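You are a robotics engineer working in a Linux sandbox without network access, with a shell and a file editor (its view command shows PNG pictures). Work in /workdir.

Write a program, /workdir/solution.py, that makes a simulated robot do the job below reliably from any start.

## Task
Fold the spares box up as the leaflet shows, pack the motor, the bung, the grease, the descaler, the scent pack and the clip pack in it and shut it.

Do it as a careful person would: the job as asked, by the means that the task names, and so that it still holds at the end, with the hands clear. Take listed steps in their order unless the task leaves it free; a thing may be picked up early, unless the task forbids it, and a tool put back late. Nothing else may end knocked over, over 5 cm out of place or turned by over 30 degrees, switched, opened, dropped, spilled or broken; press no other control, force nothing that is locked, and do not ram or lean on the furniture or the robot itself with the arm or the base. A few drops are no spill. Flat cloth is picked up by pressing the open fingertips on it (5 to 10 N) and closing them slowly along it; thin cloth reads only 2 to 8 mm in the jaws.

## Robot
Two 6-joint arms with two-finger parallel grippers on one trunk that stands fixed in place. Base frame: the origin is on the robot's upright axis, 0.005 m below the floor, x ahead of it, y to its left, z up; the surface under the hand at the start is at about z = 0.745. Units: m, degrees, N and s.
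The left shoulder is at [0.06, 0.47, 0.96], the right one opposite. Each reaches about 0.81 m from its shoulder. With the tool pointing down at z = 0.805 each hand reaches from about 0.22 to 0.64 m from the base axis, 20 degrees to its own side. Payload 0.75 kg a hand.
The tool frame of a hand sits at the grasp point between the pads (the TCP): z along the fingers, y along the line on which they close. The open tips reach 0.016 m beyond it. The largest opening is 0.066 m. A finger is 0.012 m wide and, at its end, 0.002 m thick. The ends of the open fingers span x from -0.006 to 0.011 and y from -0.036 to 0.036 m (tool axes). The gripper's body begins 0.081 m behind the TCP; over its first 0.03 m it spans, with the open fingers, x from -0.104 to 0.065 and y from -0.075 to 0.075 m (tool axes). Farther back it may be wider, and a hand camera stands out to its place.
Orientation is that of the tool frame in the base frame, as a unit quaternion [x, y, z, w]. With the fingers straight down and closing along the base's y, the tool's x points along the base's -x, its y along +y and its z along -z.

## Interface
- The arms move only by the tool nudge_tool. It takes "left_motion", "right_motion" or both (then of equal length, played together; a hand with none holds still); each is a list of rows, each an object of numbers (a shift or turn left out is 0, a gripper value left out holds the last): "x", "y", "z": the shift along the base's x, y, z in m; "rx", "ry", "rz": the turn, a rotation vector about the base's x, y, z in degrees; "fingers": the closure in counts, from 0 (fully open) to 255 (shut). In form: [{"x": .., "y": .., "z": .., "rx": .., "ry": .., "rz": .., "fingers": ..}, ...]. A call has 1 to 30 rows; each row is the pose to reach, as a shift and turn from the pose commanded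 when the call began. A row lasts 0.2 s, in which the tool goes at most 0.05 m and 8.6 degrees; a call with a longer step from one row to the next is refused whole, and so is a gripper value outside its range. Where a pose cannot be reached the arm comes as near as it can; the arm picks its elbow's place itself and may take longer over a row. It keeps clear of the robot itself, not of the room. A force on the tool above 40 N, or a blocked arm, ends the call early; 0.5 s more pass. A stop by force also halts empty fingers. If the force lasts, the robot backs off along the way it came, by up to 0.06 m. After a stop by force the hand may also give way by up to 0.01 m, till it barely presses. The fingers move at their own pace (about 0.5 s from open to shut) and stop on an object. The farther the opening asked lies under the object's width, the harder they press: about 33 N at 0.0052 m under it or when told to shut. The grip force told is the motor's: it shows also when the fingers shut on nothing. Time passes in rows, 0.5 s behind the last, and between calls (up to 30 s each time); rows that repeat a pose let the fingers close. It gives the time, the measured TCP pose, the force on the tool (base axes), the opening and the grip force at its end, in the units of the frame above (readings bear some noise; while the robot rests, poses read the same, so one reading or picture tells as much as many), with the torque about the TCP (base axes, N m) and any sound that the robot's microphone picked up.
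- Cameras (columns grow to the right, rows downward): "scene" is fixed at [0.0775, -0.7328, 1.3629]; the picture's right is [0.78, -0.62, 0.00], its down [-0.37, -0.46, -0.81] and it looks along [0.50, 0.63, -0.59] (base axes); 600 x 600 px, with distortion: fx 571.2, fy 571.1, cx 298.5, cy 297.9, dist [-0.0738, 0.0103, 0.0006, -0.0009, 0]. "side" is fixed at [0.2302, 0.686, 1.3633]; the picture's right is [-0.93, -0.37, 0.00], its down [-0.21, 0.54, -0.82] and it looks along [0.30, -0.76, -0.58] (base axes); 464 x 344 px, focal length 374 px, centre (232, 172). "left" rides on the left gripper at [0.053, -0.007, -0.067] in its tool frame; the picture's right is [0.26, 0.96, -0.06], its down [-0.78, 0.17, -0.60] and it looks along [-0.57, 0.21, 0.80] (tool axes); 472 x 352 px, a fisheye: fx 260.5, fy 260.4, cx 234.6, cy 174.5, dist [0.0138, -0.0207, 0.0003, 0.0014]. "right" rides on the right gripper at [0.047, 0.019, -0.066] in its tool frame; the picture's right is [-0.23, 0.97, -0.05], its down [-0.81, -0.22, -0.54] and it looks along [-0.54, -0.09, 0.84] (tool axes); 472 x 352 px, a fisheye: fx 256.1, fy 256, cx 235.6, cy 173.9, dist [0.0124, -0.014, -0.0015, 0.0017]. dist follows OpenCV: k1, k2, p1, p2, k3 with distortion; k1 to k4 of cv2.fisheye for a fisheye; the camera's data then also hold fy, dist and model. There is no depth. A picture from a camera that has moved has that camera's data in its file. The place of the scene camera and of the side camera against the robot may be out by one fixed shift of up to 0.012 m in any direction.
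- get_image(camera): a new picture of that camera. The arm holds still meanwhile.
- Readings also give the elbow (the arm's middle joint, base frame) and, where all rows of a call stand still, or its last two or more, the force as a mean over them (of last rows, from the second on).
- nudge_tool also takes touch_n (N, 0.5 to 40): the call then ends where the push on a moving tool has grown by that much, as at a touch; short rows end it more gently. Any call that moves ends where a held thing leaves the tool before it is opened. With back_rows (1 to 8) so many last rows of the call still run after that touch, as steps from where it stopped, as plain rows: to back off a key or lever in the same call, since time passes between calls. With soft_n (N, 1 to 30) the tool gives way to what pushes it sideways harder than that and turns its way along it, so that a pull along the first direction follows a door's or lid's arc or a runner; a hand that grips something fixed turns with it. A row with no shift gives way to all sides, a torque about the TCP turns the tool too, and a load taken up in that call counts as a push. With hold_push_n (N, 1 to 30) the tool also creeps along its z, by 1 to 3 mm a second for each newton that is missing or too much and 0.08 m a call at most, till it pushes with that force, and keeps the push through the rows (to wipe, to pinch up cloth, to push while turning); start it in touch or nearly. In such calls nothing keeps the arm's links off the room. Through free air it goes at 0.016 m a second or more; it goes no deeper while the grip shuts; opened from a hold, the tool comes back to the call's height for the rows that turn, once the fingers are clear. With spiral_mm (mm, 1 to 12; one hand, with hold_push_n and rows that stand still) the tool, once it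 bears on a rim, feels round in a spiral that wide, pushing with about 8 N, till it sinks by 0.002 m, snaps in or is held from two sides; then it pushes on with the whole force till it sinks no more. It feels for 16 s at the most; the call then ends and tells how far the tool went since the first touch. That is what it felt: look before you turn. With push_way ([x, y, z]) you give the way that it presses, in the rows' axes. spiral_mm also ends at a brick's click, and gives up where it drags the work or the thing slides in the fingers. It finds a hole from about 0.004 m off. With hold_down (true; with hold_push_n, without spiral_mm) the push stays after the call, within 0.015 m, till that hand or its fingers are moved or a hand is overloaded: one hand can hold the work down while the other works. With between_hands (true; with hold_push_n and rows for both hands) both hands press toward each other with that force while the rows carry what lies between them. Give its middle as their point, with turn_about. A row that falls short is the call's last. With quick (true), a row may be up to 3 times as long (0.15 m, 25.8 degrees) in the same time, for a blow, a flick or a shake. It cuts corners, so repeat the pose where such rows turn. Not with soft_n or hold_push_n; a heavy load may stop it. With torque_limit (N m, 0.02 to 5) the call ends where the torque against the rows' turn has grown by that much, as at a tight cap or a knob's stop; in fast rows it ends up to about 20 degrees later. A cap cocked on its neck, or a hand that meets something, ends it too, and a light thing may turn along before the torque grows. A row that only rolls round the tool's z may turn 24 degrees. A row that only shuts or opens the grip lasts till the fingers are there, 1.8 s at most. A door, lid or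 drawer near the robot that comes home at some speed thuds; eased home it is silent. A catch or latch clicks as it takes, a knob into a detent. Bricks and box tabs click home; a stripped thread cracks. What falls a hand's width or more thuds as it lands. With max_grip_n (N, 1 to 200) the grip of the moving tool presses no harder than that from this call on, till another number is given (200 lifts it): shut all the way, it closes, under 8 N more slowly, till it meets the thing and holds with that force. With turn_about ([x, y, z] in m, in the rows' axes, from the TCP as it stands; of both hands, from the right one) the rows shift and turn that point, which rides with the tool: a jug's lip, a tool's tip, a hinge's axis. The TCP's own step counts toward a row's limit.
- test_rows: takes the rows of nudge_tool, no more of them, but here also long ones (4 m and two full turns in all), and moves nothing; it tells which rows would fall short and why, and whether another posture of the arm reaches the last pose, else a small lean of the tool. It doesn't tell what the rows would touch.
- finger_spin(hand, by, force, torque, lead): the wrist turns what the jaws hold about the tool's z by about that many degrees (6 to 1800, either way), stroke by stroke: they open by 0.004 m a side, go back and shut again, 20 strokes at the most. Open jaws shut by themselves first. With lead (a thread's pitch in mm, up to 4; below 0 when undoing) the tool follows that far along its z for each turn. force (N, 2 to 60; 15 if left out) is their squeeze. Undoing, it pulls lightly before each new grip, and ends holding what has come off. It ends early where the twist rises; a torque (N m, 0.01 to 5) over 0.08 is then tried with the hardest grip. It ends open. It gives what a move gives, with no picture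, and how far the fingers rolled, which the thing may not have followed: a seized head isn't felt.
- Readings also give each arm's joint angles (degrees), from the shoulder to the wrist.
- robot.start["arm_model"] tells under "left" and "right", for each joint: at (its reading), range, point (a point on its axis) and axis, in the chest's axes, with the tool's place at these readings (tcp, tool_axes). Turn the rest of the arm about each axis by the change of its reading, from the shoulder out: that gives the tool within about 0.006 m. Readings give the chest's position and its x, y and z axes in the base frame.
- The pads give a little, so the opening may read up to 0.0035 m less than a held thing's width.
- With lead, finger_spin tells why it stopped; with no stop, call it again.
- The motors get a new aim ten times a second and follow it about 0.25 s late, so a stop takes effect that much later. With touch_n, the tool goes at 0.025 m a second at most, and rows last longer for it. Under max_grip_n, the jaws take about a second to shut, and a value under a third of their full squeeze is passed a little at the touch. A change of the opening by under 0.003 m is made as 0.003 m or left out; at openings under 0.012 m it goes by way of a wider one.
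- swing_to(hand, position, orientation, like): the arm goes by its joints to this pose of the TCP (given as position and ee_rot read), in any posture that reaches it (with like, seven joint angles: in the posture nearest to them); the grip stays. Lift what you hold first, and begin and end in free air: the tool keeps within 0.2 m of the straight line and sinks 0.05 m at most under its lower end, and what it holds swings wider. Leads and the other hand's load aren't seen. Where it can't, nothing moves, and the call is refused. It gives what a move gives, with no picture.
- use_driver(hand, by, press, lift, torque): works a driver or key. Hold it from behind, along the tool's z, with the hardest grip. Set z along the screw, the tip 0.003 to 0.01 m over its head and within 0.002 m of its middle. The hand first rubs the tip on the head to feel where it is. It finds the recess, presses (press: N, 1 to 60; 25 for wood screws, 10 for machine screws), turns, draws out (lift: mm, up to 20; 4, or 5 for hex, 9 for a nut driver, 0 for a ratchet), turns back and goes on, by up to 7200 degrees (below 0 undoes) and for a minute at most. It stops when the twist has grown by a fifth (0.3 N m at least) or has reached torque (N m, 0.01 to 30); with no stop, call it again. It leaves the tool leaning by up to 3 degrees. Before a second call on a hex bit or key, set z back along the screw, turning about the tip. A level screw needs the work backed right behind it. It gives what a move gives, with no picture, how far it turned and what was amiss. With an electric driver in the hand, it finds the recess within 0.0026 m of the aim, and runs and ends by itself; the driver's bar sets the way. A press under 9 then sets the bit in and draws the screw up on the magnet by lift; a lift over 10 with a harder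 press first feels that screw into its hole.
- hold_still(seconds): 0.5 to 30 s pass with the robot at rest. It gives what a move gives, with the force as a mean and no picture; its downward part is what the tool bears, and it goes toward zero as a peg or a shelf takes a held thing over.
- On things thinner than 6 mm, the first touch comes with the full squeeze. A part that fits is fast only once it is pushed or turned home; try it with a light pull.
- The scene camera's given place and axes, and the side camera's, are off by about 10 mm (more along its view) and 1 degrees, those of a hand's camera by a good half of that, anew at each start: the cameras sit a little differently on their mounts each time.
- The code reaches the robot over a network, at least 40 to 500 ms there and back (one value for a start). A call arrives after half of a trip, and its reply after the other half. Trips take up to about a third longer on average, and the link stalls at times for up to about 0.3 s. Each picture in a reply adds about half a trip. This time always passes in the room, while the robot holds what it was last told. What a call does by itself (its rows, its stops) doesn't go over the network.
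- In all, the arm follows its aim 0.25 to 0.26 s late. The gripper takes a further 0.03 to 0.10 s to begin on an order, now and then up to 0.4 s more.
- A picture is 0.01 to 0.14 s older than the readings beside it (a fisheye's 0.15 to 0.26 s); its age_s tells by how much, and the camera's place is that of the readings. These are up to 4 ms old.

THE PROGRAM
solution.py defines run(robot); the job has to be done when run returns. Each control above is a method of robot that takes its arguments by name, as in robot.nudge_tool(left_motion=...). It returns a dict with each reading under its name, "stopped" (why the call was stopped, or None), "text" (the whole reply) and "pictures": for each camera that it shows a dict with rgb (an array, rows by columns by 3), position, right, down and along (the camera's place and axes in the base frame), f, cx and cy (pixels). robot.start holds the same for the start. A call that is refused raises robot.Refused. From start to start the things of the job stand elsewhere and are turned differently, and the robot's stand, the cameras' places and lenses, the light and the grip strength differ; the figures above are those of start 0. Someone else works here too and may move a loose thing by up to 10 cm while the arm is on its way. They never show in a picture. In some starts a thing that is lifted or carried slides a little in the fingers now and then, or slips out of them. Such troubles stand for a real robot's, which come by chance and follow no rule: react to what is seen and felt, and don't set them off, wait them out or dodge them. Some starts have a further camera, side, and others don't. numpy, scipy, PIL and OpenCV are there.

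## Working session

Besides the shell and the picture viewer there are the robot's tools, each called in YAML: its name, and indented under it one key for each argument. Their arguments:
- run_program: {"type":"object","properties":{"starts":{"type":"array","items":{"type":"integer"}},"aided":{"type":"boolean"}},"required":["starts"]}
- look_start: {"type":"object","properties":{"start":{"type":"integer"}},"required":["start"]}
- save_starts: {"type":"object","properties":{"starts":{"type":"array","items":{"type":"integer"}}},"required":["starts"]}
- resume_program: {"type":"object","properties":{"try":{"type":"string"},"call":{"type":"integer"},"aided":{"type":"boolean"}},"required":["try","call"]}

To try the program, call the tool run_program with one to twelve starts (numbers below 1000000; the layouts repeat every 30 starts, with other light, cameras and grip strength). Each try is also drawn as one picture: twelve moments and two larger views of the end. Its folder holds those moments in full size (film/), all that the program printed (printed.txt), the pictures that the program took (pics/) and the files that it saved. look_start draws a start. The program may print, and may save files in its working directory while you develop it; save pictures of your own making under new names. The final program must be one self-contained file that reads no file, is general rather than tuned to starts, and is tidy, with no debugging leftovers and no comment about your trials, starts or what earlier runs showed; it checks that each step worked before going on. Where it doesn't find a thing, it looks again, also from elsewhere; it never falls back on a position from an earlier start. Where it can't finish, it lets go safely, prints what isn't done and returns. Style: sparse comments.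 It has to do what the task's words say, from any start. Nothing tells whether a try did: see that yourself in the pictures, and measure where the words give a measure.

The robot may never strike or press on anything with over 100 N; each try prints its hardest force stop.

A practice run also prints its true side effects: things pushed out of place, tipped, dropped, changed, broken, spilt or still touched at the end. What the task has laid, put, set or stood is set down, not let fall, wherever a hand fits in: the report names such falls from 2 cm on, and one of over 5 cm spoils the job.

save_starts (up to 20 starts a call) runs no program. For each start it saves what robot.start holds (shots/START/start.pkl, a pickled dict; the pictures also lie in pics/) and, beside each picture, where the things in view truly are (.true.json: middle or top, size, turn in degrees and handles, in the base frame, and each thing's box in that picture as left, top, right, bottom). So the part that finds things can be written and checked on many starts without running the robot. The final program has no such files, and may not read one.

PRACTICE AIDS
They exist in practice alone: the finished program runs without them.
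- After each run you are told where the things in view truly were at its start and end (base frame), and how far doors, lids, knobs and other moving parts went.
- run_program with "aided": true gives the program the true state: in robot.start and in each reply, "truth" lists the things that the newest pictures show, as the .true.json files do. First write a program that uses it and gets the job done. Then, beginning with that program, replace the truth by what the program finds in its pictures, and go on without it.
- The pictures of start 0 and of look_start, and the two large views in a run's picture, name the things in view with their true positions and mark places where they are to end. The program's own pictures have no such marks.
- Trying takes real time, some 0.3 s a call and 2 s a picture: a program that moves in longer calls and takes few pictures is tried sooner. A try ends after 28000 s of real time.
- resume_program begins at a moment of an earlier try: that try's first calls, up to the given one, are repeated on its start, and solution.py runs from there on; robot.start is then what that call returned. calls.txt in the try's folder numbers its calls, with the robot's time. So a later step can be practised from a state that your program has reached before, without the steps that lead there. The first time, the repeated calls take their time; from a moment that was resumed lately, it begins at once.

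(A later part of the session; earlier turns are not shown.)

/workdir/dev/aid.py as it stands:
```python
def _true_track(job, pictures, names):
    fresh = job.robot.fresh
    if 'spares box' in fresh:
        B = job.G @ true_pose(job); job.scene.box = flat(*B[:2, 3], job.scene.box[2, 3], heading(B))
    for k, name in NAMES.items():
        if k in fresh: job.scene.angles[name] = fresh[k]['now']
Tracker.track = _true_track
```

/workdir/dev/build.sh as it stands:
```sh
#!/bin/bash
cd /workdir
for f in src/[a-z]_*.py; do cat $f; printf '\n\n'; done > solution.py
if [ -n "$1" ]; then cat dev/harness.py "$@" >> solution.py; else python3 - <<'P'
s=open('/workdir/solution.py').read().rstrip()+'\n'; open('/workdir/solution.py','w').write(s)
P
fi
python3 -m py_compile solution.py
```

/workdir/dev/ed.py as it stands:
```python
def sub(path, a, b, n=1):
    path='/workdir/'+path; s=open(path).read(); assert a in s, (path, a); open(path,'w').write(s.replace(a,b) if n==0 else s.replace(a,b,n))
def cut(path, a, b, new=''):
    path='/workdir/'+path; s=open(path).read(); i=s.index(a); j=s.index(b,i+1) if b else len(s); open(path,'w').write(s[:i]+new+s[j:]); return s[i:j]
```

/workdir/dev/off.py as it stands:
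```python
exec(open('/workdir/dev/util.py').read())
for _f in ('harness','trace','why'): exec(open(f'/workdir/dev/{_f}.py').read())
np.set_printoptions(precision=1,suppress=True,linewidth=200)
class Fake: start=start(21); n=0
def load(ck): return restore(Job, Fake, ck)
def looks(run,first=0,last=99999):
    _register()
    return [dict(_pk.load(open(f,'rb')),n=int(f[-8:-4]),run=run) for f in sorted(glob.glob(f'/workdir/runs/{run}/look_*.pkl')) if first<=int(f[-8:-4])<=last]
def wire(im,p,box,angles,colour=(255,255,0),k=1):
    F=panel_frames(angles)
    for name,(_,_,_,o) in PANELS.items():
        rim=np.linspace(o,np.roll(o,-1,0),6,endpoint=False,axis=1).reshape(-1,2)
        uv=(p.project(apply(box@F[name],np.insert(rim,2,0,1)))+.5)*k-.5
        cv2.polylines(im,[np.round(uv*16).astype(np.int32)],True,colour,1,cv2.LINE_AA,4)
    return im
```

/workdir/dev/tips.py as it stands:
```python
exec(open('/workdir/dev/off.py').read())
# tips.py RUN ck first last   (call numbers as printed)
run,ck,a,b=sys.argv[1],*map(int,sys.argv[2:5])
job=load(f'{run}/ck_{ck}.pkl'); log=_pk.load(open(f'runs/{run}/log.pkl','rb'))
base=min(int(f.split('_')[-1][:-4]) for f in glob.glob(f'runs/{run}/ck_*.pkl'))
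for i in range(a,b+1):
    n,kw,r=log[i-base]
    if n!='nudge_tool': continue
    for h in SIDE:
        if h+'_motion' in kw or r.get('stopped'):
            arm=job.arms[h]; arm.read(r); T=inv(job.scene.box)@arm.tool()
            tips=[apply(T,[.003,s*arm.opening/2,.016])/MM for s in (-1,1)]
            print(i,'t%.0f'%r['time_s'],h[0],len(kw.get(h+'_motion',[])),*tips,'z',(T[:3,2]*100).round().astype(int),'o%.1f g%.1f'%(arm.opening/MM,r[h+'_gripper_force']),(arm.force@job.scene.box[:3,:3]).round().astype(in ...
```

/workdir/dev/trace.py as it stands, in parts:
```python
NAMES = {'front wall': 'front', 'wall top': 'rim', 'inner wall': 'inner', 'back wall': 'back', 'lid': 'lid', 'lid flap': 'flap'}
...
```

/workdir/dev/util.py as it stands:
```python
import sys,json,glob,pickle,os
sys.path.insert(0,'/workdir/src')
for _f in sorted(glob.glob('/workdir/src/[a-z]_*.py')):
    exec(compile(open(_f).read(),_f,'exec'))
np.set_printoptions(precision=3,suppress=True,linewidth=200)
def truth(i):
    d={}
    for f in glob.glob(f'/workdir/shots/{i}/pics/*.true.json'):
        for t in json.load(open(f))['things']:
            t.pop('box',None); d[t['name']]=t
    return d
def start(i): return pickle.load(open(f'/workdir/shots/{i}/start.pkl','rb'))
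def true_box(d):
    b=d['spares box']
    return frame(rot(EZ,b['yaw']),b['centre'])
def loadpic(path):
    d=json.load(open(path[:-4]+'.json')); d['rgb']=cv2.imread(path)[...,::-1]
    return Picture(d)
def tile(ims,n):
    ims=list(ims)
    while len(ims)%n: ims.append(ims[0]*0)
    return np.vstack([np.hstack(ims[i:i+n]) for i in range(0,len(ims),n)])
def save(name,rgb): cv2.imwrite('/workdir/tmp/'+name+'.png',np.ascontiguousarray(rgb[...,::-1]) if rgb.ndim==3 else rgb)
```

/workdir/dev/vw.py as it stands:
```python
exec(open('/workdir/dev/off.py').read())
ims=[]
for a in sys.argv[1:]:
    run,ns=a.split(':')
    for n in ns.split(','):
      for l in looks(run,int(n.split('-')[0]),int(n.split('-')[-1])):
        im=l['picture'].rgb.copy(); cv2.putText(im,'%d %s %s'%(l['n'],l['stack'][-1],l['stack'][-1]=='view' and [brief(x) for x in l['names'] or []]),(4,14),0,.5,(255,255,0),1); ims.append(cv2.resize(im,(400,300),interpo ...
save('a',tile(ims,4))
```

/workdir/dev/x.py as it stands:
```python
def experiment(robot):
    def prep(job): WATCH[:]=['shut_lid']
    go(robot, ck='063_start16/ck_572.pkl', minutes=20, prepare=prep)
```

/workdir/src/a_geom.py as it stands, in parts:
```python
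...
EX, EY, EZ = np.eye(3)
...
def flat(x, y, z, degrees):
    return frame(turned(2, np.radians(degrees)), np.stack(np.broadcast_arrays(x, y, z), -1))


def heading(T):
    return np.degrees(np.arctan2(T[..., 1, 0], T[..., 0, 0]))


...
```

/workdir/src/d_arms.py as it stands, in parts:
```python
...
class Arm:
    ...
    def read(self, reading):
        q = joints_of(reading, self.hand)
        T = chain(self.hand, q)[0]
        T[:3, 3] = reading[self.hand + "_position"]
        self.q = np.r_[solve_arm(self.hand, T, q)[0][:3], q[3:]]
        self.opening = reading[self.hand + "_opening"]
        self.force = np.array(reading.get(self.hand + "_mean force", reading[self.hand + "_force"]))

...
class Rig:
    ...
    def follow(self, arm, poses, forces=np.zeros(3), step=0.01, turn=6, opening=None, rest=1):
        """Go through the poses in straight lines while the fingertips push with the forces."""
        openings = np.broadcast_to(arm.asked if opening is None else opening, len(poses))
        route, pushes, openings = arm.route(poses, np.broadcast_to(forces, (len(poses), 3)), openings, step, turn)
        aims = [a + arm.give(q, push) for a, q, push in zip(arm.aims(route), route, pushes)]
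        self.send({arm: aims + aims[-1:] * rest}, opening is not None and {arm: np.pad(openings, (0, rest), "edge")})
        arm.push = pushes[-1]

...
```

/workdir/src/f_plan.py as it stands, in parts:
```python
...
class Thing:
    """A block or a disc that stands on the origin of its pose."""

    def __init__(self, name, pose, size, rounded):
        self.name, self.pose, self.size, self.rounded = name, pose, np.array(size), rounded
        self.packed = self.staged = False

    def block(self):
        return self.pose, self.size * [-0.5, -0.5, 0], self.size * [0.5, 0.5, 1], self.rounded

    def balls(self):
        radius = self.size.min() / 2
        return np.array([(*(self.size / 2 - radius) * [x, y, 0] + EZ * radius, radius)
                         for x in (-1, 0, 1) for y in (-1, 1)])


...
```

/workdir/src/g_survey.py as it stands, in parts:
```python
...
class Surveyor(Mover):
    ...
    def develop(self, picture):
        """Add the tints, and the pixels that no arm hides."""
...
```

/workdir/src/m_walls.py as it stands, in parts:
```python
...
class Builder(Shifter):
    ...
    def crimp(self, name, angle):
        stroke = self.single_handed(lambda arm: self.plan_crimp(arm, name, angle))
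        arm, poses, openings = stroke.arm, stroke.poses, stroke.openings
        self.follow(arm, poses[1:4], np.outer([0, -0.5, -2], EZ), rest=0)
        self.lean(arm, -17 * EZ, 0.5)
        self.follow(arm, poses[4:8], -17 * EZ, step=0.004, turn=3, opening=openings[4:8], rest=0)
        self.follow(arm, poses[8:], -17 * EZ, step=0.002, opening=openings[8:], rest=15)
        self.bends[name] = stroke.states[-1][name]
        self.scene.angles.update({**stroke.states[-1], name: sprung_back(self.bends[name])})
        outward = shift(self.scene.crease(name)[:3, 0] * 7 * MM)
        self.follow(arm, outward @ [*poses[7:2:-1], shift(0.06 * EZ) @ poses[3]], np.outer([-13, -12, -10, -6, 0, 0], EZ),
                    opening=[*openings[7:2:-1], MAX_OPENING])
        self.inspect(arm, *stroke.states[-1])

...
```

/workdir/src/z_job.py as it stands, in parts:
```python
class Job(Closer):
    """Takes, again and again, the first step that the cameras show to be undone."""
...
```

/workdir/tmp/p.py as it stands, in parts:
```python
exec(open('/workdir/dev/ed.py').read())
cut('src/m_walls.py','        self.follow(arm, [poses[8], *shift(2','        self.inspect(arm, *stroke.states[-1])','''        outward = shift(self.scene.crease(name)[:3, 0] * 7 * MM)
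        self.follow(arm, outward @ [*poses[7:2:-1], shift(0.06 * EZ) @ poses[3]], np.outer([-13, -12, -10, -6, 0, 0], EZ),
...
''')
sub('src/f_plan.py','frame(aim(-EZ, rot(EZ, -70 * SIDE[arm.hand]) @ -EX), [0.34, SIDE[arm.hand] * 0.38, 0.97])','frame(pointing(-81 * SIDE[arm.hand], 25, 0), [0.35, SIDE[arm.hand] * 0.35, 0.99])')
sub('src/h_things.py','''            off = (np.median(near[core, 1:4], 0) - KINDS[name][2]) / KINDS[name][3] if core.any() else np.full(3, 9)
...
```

```bash
cd /workdir && python3 - <<'P'
exec(open('dev/ed.py').read())
sub('src/f_plan.py','''        self.packed = self.staged = False
''','')
sub('src/f_plan.py','''stands on the origin of its pose."""
''','''stands on the origin of its pose."""

    packed = staged = False
''')
P
dev/build.sh dev/trace.py dev/aid.py dev/x.py
```

```text
(no output)
```

resume_program:
  try: "063_start16"
  call: 572
  aided: true

```text
start 16: the program ran to its end; ended at 1656 s after 255 calls; force stops 1, the hardest at 45 N; side effects: none; picture: runs/065_start16/film.png
truly, at the start (base frame, m): spares box middle [0.354, 0.079, 0.734], turned -12.0 degrees; motor middle [0.562, 0.438, 0.747], turned 141.0 degrees; spares box inside top [0.354, 0.081, 0.735], turned -12.0 degrees; bung middle [0.403, -0.223, 0.743], turned -148.0 degrees; grease middle [0.581, 0.317, 0.743], turned -135.0 degrees; descaler middle [0.299, -0.186, 0.744], turned -169.0 degrees; scent pack middle [0.301, 0.476, 0.744], turned 167.0 degrees; clip pack middle [0.515, -0.169, 0.741], turned 87.0 degrees; spares box inner wall middle [0.32, -0.082, 0.734], turned to -0.0 degrees (shut 90.0, open 0.0); spares box wall top middle [0.326, -0.054, 0.734], turned to -0.0 degrees (shut 90.0, open 0.0); spares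 box front wall middle [0.332, -0.026, 0.734], turned to -0.0 degrees (shut 90.0, open 0.0); spares box left front ear middle [0.217, -0.002, 0.734], turned to -0.0 degrees (shut 90.0, open 0.0); spares box lid middle [0.396, 0.284, 0.734], turned to 0.0 degrees (shut 90.0, open 0.0); spares box lid flap middle [0.416, 0.379, 0.734], turned to 0.0 degrees (shut 90.0, open 0.0); spares box right front ear middle [0.447, -0.05, 0.734], turned to -0.0 degrees (shut 90.0, open 0.0); spares box left side middle [0.239, 0.103, 0.734], turned to 0.0 degrees (shut 90.0, open 0.0)
truly, at the end (base frame, m): spares box middle [0.401, 0.012, 0.734], turned 1.0 degrees; motor middle [0.399, 0.053, 0.75], turned -128.0 degrees; spares box inside top [0.401, 0.014, 0.735], turned 1.0 degrees; bung middle [0.453, 0.047, 0.746], turned 43.0 degrees; grease middle [0.347, 0.039, 0.746], turned 173.0 degrees; descaler middle [0.409, -0.02, 0.747], turned 90.0 degrees; scent pack middle [0.457, -0.015, 0.747], turned -88.0 degrees; clip pack middle [0.353, -0.017, 0.744], turned -89.0 degrees; spares box lid middle [0.401, 0.019, 0.788], turned to 90.2 degrees (shut 90.0, open 0.0); spares box wall top middle [0.403, -0.067, 0.785], turned to 89.5 degrees (shut 90.0, open 0.0); spares box left lid wing middle [0.315, 0.013, 0.768], turned to 93.3 degrees (shut 90.0, open 0.0); spares box lid flap middle [0.403, -0.058, 0.77], turned to 89.0 degrees (shut 90.0, open 0.0); spares box left side middle [0.309, 0.01, 0.759], turned to 89.5 degrees (shut 90.0, open 0.0); spares box inner wall middle [0.403, -0.063, 0.76], turned to 89.7 degrees (shut 90.0, open 0.0); spares box front wall middle [0.403, -0.07, 0.759], turned to 89.4 degrees (shut 90.0, open 0.0); spares box left back ear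 middle [0.336, 0.089, 0.759], turned to 89.4 degrees (shut 90.0, open 0.0)
truly, parts that move: spares box inner wall turns from 90 (shut) to 0 (open) degrees: -0 at the start, -0 to 89.9 on the way, 89.7 at the end; spares box wall top turns from 90 (shut) to 0 (open) degrees: -0 at the start, -0 to 90.6 on the way, 89.5 at the end; spares box front wall turns from 90 (shut) to 0 (open) degrees: -0 at the start, -0 to 89.5 on the way, 89.4 at the end; spares box left front ear turns from 90 (shut) to 0 (open) degrees: -0 at the start, -0 to 89.6 on the way, 89.6 at the end; spares box lid turns from 90 (shut) to 0 (open) degrees: 0 at the start, -1.4 to 92 on the way, 90.2 at the end; spares box lid flap turns from 90 (shut) to 0 (open) degrees: 0 at the start, 0 to 134.1 on the way, 89 at the end; spares box right front ear turns from 90 (shut) to 0 (open) degrees: -0 at the start, -0 to 89.6 on the way, 89.6 at the end; spares box left side turns from 90 (shut) to 0 (open) degrees: 0 at the start, 0 to 89.5 on the way, 89.5 at the end
#572 pack motor L-0.0 [398 17 2] front=90 rim=91 inner=90 back=31 S-=89 FE-=90 BE-=91 S+=89 FE+=90 BE+=91
#592 pack bung R-0.6 [398 17 2]
#611 pack grease L-0.5 [398 17 2]
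#632 pack descaler R-0.1 [398 17 2]
#650 pack scent pack L-2.3 [398 17 2]
#669 pack clip pack R-1.9 [398 17 2] ERR[-4 -1 -0]
#688 turn_panel W+ 125 L-1.0 [393 16 1] W+=57
#704 turn_panel W- 125 L-2.9 [395 16 1] W-=48
#718 turn_panel flap 135 L-0.2 [395 16 2] back=16 flap=68
#733 crimp W+ 165 L-0.2 [394 16 2] back=0 W+=93
#746 crimp W- 165 L-0.0 [396 16 1] W-=87
#760 crimp W- 172 L-0.0 [396 16 1] W-=95(87)
creasing the wings: stopped in row 2 (left hand): the force on the tool passed its limit at 45 N (the readings are from after the stop); the commanded pose is now the measured one
#769 lift_lid  L-1.0 [398 16 1] back=14 W-=93
    793 r follow o0 g16 [0 0 0] front=89 rim=90 inner=90 flap=68 W-=93 FE+=90 W+=93
    796 l follow o66 g0 [-0 -1 0] lid=13
    798 l follow o66 g0 [-1 -1 0] back=90 BE-=91 BE+=91
    800 l follow o66 g0 [-1 -2 0] lid=64
    802 r follow o0 g17 [-1 -3 0]
    804 r follow o0 g16 [-1 -3 0] flap=115
    806 l together o66 g0 [-1 -3 0] lid=80 flap=117
    808 r follow o0 g16 [-2 -3 0] lid=83 flap=95
    810 r follow o0 g16 [-2 -3 0]
    812 r follow o0 g16 [-2 -3 0] lid=92 flap=88
    814 r reach o0 g16 [-2 -3 0]
    816 r reach o0 g16 [-2 -4 0]
    818 r reach o0 g16 [-2 -4 0]
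    820 r follow o0 g16 [-2 -4 0]
    822 l follow o66 g0 [-2 -4 0] back=87 lid=90 BE+=89
#785 shut_lid  L-0.4 [396 12 1] back=88 lid=90 flap=89
end call 827 sim 1655.5
real time 445
```

```bash
cd /workdir && python3 dev/tips.py 065_start16 760 761 769; python3 dev/vw.py 065_start16:688-827
```

```text
761 t1549 l 9 [-51.6 225.5  63. ] [-117.1  225.4   62.7] z [   0    0 -100] o65.5 g0.0 [ 1 -2  2] 
765 t1552 l 9 [-52.6 226.    2.5] [-117.9  226.3    2.6] z [   0    0 -100] o65.3 g0.0 [-5  4  5] 
766 t1553 l 4 [-52.1 225.5   2.2] [-117.6  226.     2.1] z [   0    0 -100] o65.5 g0.1 [ 2 -3 13] 
767 t1557 l 16 [-54.2 225.8   2.8] [-79.9 225.9  20.4] z [-57   1 -82] o31.2 g0.0 [-15   9  31] 
768 t1562 l 23 [-54.1 225.6   2.8] [-62.6 225.6   8.7] z [-57   0 -82] o10.4 g14.7 [-17  10  34] 
769 t1563 l 18 [-54.  225.5   3.5] [-69.6 225.5  14.7] z [-58   1 -81] o19.2 g0.0 [-3  1  6] stopped in row 2 (left hand): the force on the tool passed i
769 t1563 r 0 [ -20.4 -367.5  243.6] [ -85.1 -356.   243. ] z [  8  42 -91] o65.8 g0.0 [1 1 1] stopped in row 2 (left hand): the force on the tool passed i
```

View /workdir/tmp/a.png

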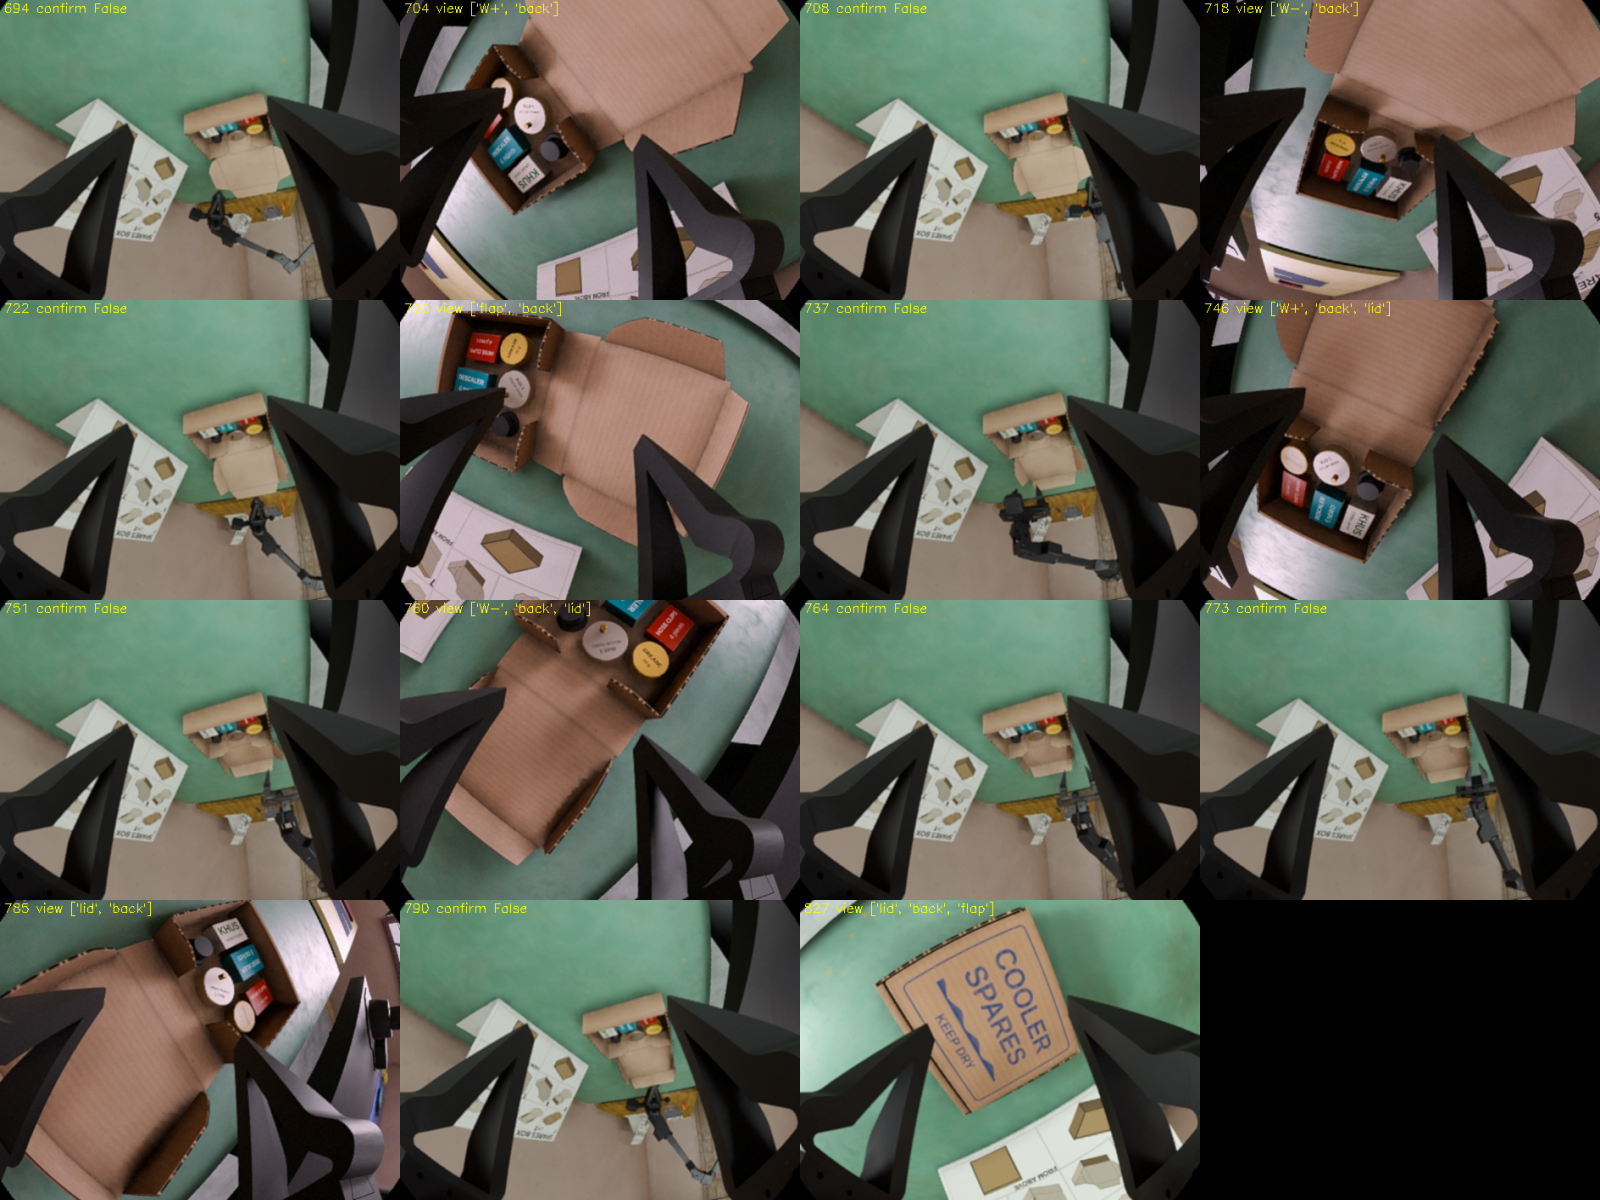

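```bash
cd /workdir && python3 - <<'P'
exec(open('dev/ed.py').read())
sub('src/m_walls.py','''        self.follow(arm, poses[8:], -17 * EZ, step=0.002,''','''        press = -EZ * np.clip(44 - np.linalg.norm(arm.force), 6, 17)
        self.follow(arm, poses[8:], press, step=0.002,''')
sub('src/m_walls.py','np.outer([-13, -12, -10, -6, 0, 0], EZ)','np.outer([0.75, 0.7, 0.6, 0.35, 0, 0], press)')
P
cat > dev/tdata.py <<'P'
exec(open('/workdir/dev/off.py').read())
def dataset(runs):
    out=[]
    for run in runs:
        L=[l for l in looks(run) if l['G'] is not None]
        for i,l in enumerate(L):
            kind='inspect' if 'inspect' in l['stack'] else 'confirm' if 'confirm' in l['stack'] else None
            if not kind or 'spares box' not in l['truth']: continue
            b=l['truth']['spares box']; B=l['G']@flat(*b['centre'],b['yaw'])
            if abs(B[2,3]-l['scene'].box[2,3])>0.0015: continue
            l['box']=flat(*B[:2,3],l['scene'].box[2,3],heading(B)); l['kind']=kind
            l['angles']={**l['scene'].angles}; l['sure']=set()
            for k,n in NAMES.items():
                if k in l['truth']: l['angles'][n]=l['truth'][k]['now']; l['sure'].add(n)
            if kind=='confirm': l['names']=()
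            for t in l['scene'].things: t.packed=bool(getattr(t,'cell',None)) or t.packed
            out.append(l)
    return out
def job_of(l):
    job=Job.__new__(Job); job.arms=l['arms']; job.scene=l['scene']; return job
RUNS=['054_start5','054_start14','055_start21','055_start7','057_start7','060_start0','060_start2','061_start11','062_start11','062_start16','063_start16','065_start16']
P
cat > tmp/t1.py <<'P'
exec(open('/workdir/dev/tdata.py').read())
D=dataset(RUNS); print(Counter((l['run'],l['kind']) for l in D))
I=[l for l in D if l['kind']=='inspect']; ims=[]
for l in I[3::len(I)//10][:10]:
    p=job_of(l).develop(l['picture']); a=p.arm
    print(l['run'],l['n'],a.hand,(a.card*100).round(),(a.table*100).round())
    c=(p.tint[...,0]-a.table[0])/(a.card[0]-a.table[0])
    ims+=[p.rgb,cv2.applyColorMap(np.clip(c*160+20,0,255).astype(np.uint8),cv2.COLORMAP_JET)[...,::-1]*(p.clear>0)[...,None].astype(np.uint8)]
save('a',tile([cv2.resize(i,(380,284),interpolation=cv2.INTER_AREA) for i in ims],4))
P
python3 tmp/t1.py
```

```text
Counter({('060_start2', 'inspect'): 40, ('062_start16', 'inspect'): 32, ('060_start0', 'inspect'): 30, ('055_start21', 'inspect'): 28, ('060_start2', 'confirm'): 22, ('054_start5', 'inspect'): 21, ('054_start14', 'inspect'): 19, ('061_start11', 'inspect'): 18, ('062_start16', 'confirm'): 16, ('060_start0', 'confirm'): 15, ('062_start11', 'inspect'): 13, ('055_start7', 'inspect'): 12, ('057_start7', 'inspect'): 12, ('057_start7', 'confirm'): 11, ('054_start5', 'confirm'): 9, ('055_start21', 'confirm'): 9, ('065_start16', 'confirm'): 8, ('065_start16', 'inspect'): 7, ('054_start14', 'confirm'): 5, ('055_start7', 'confirm'): 5, ('062_start11', 'confirm'): 5, ('061_start11', 'confirm'): 4, ('063_start16', 'inspect'): 4, ('063_start16', 'confirm'):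 2})
054_start5 111 left [ 18. -25. 498.] [-11. -32. 490.]
054_start14 142 right [ 25. -32. 480.] [-11. -32. 451.]
055_start21 202 left [  7. -12. 509.] [-28. -19. 485.]
055_start7 148 left [ 22. -19. 493.] [-15. -16. 457.]
060_start0 121 right [ 11. -33. 493.] [-25. -26. 448.]
060_start0 339 left [ 19. -32. 479.] [-19. -25. 437.]
060_start2 274 right [ 22. -31. 477.] [-10. -18. 445.]
061_start11 151 right [ 21. -21. 501.] [-11. -24. 473.]
062_start11 210 right [ 21. -21. 502.] [-11. -23. 476.]
062_start16 373 right [ 15. -19. 495.] [-32. -21. 475.]
```

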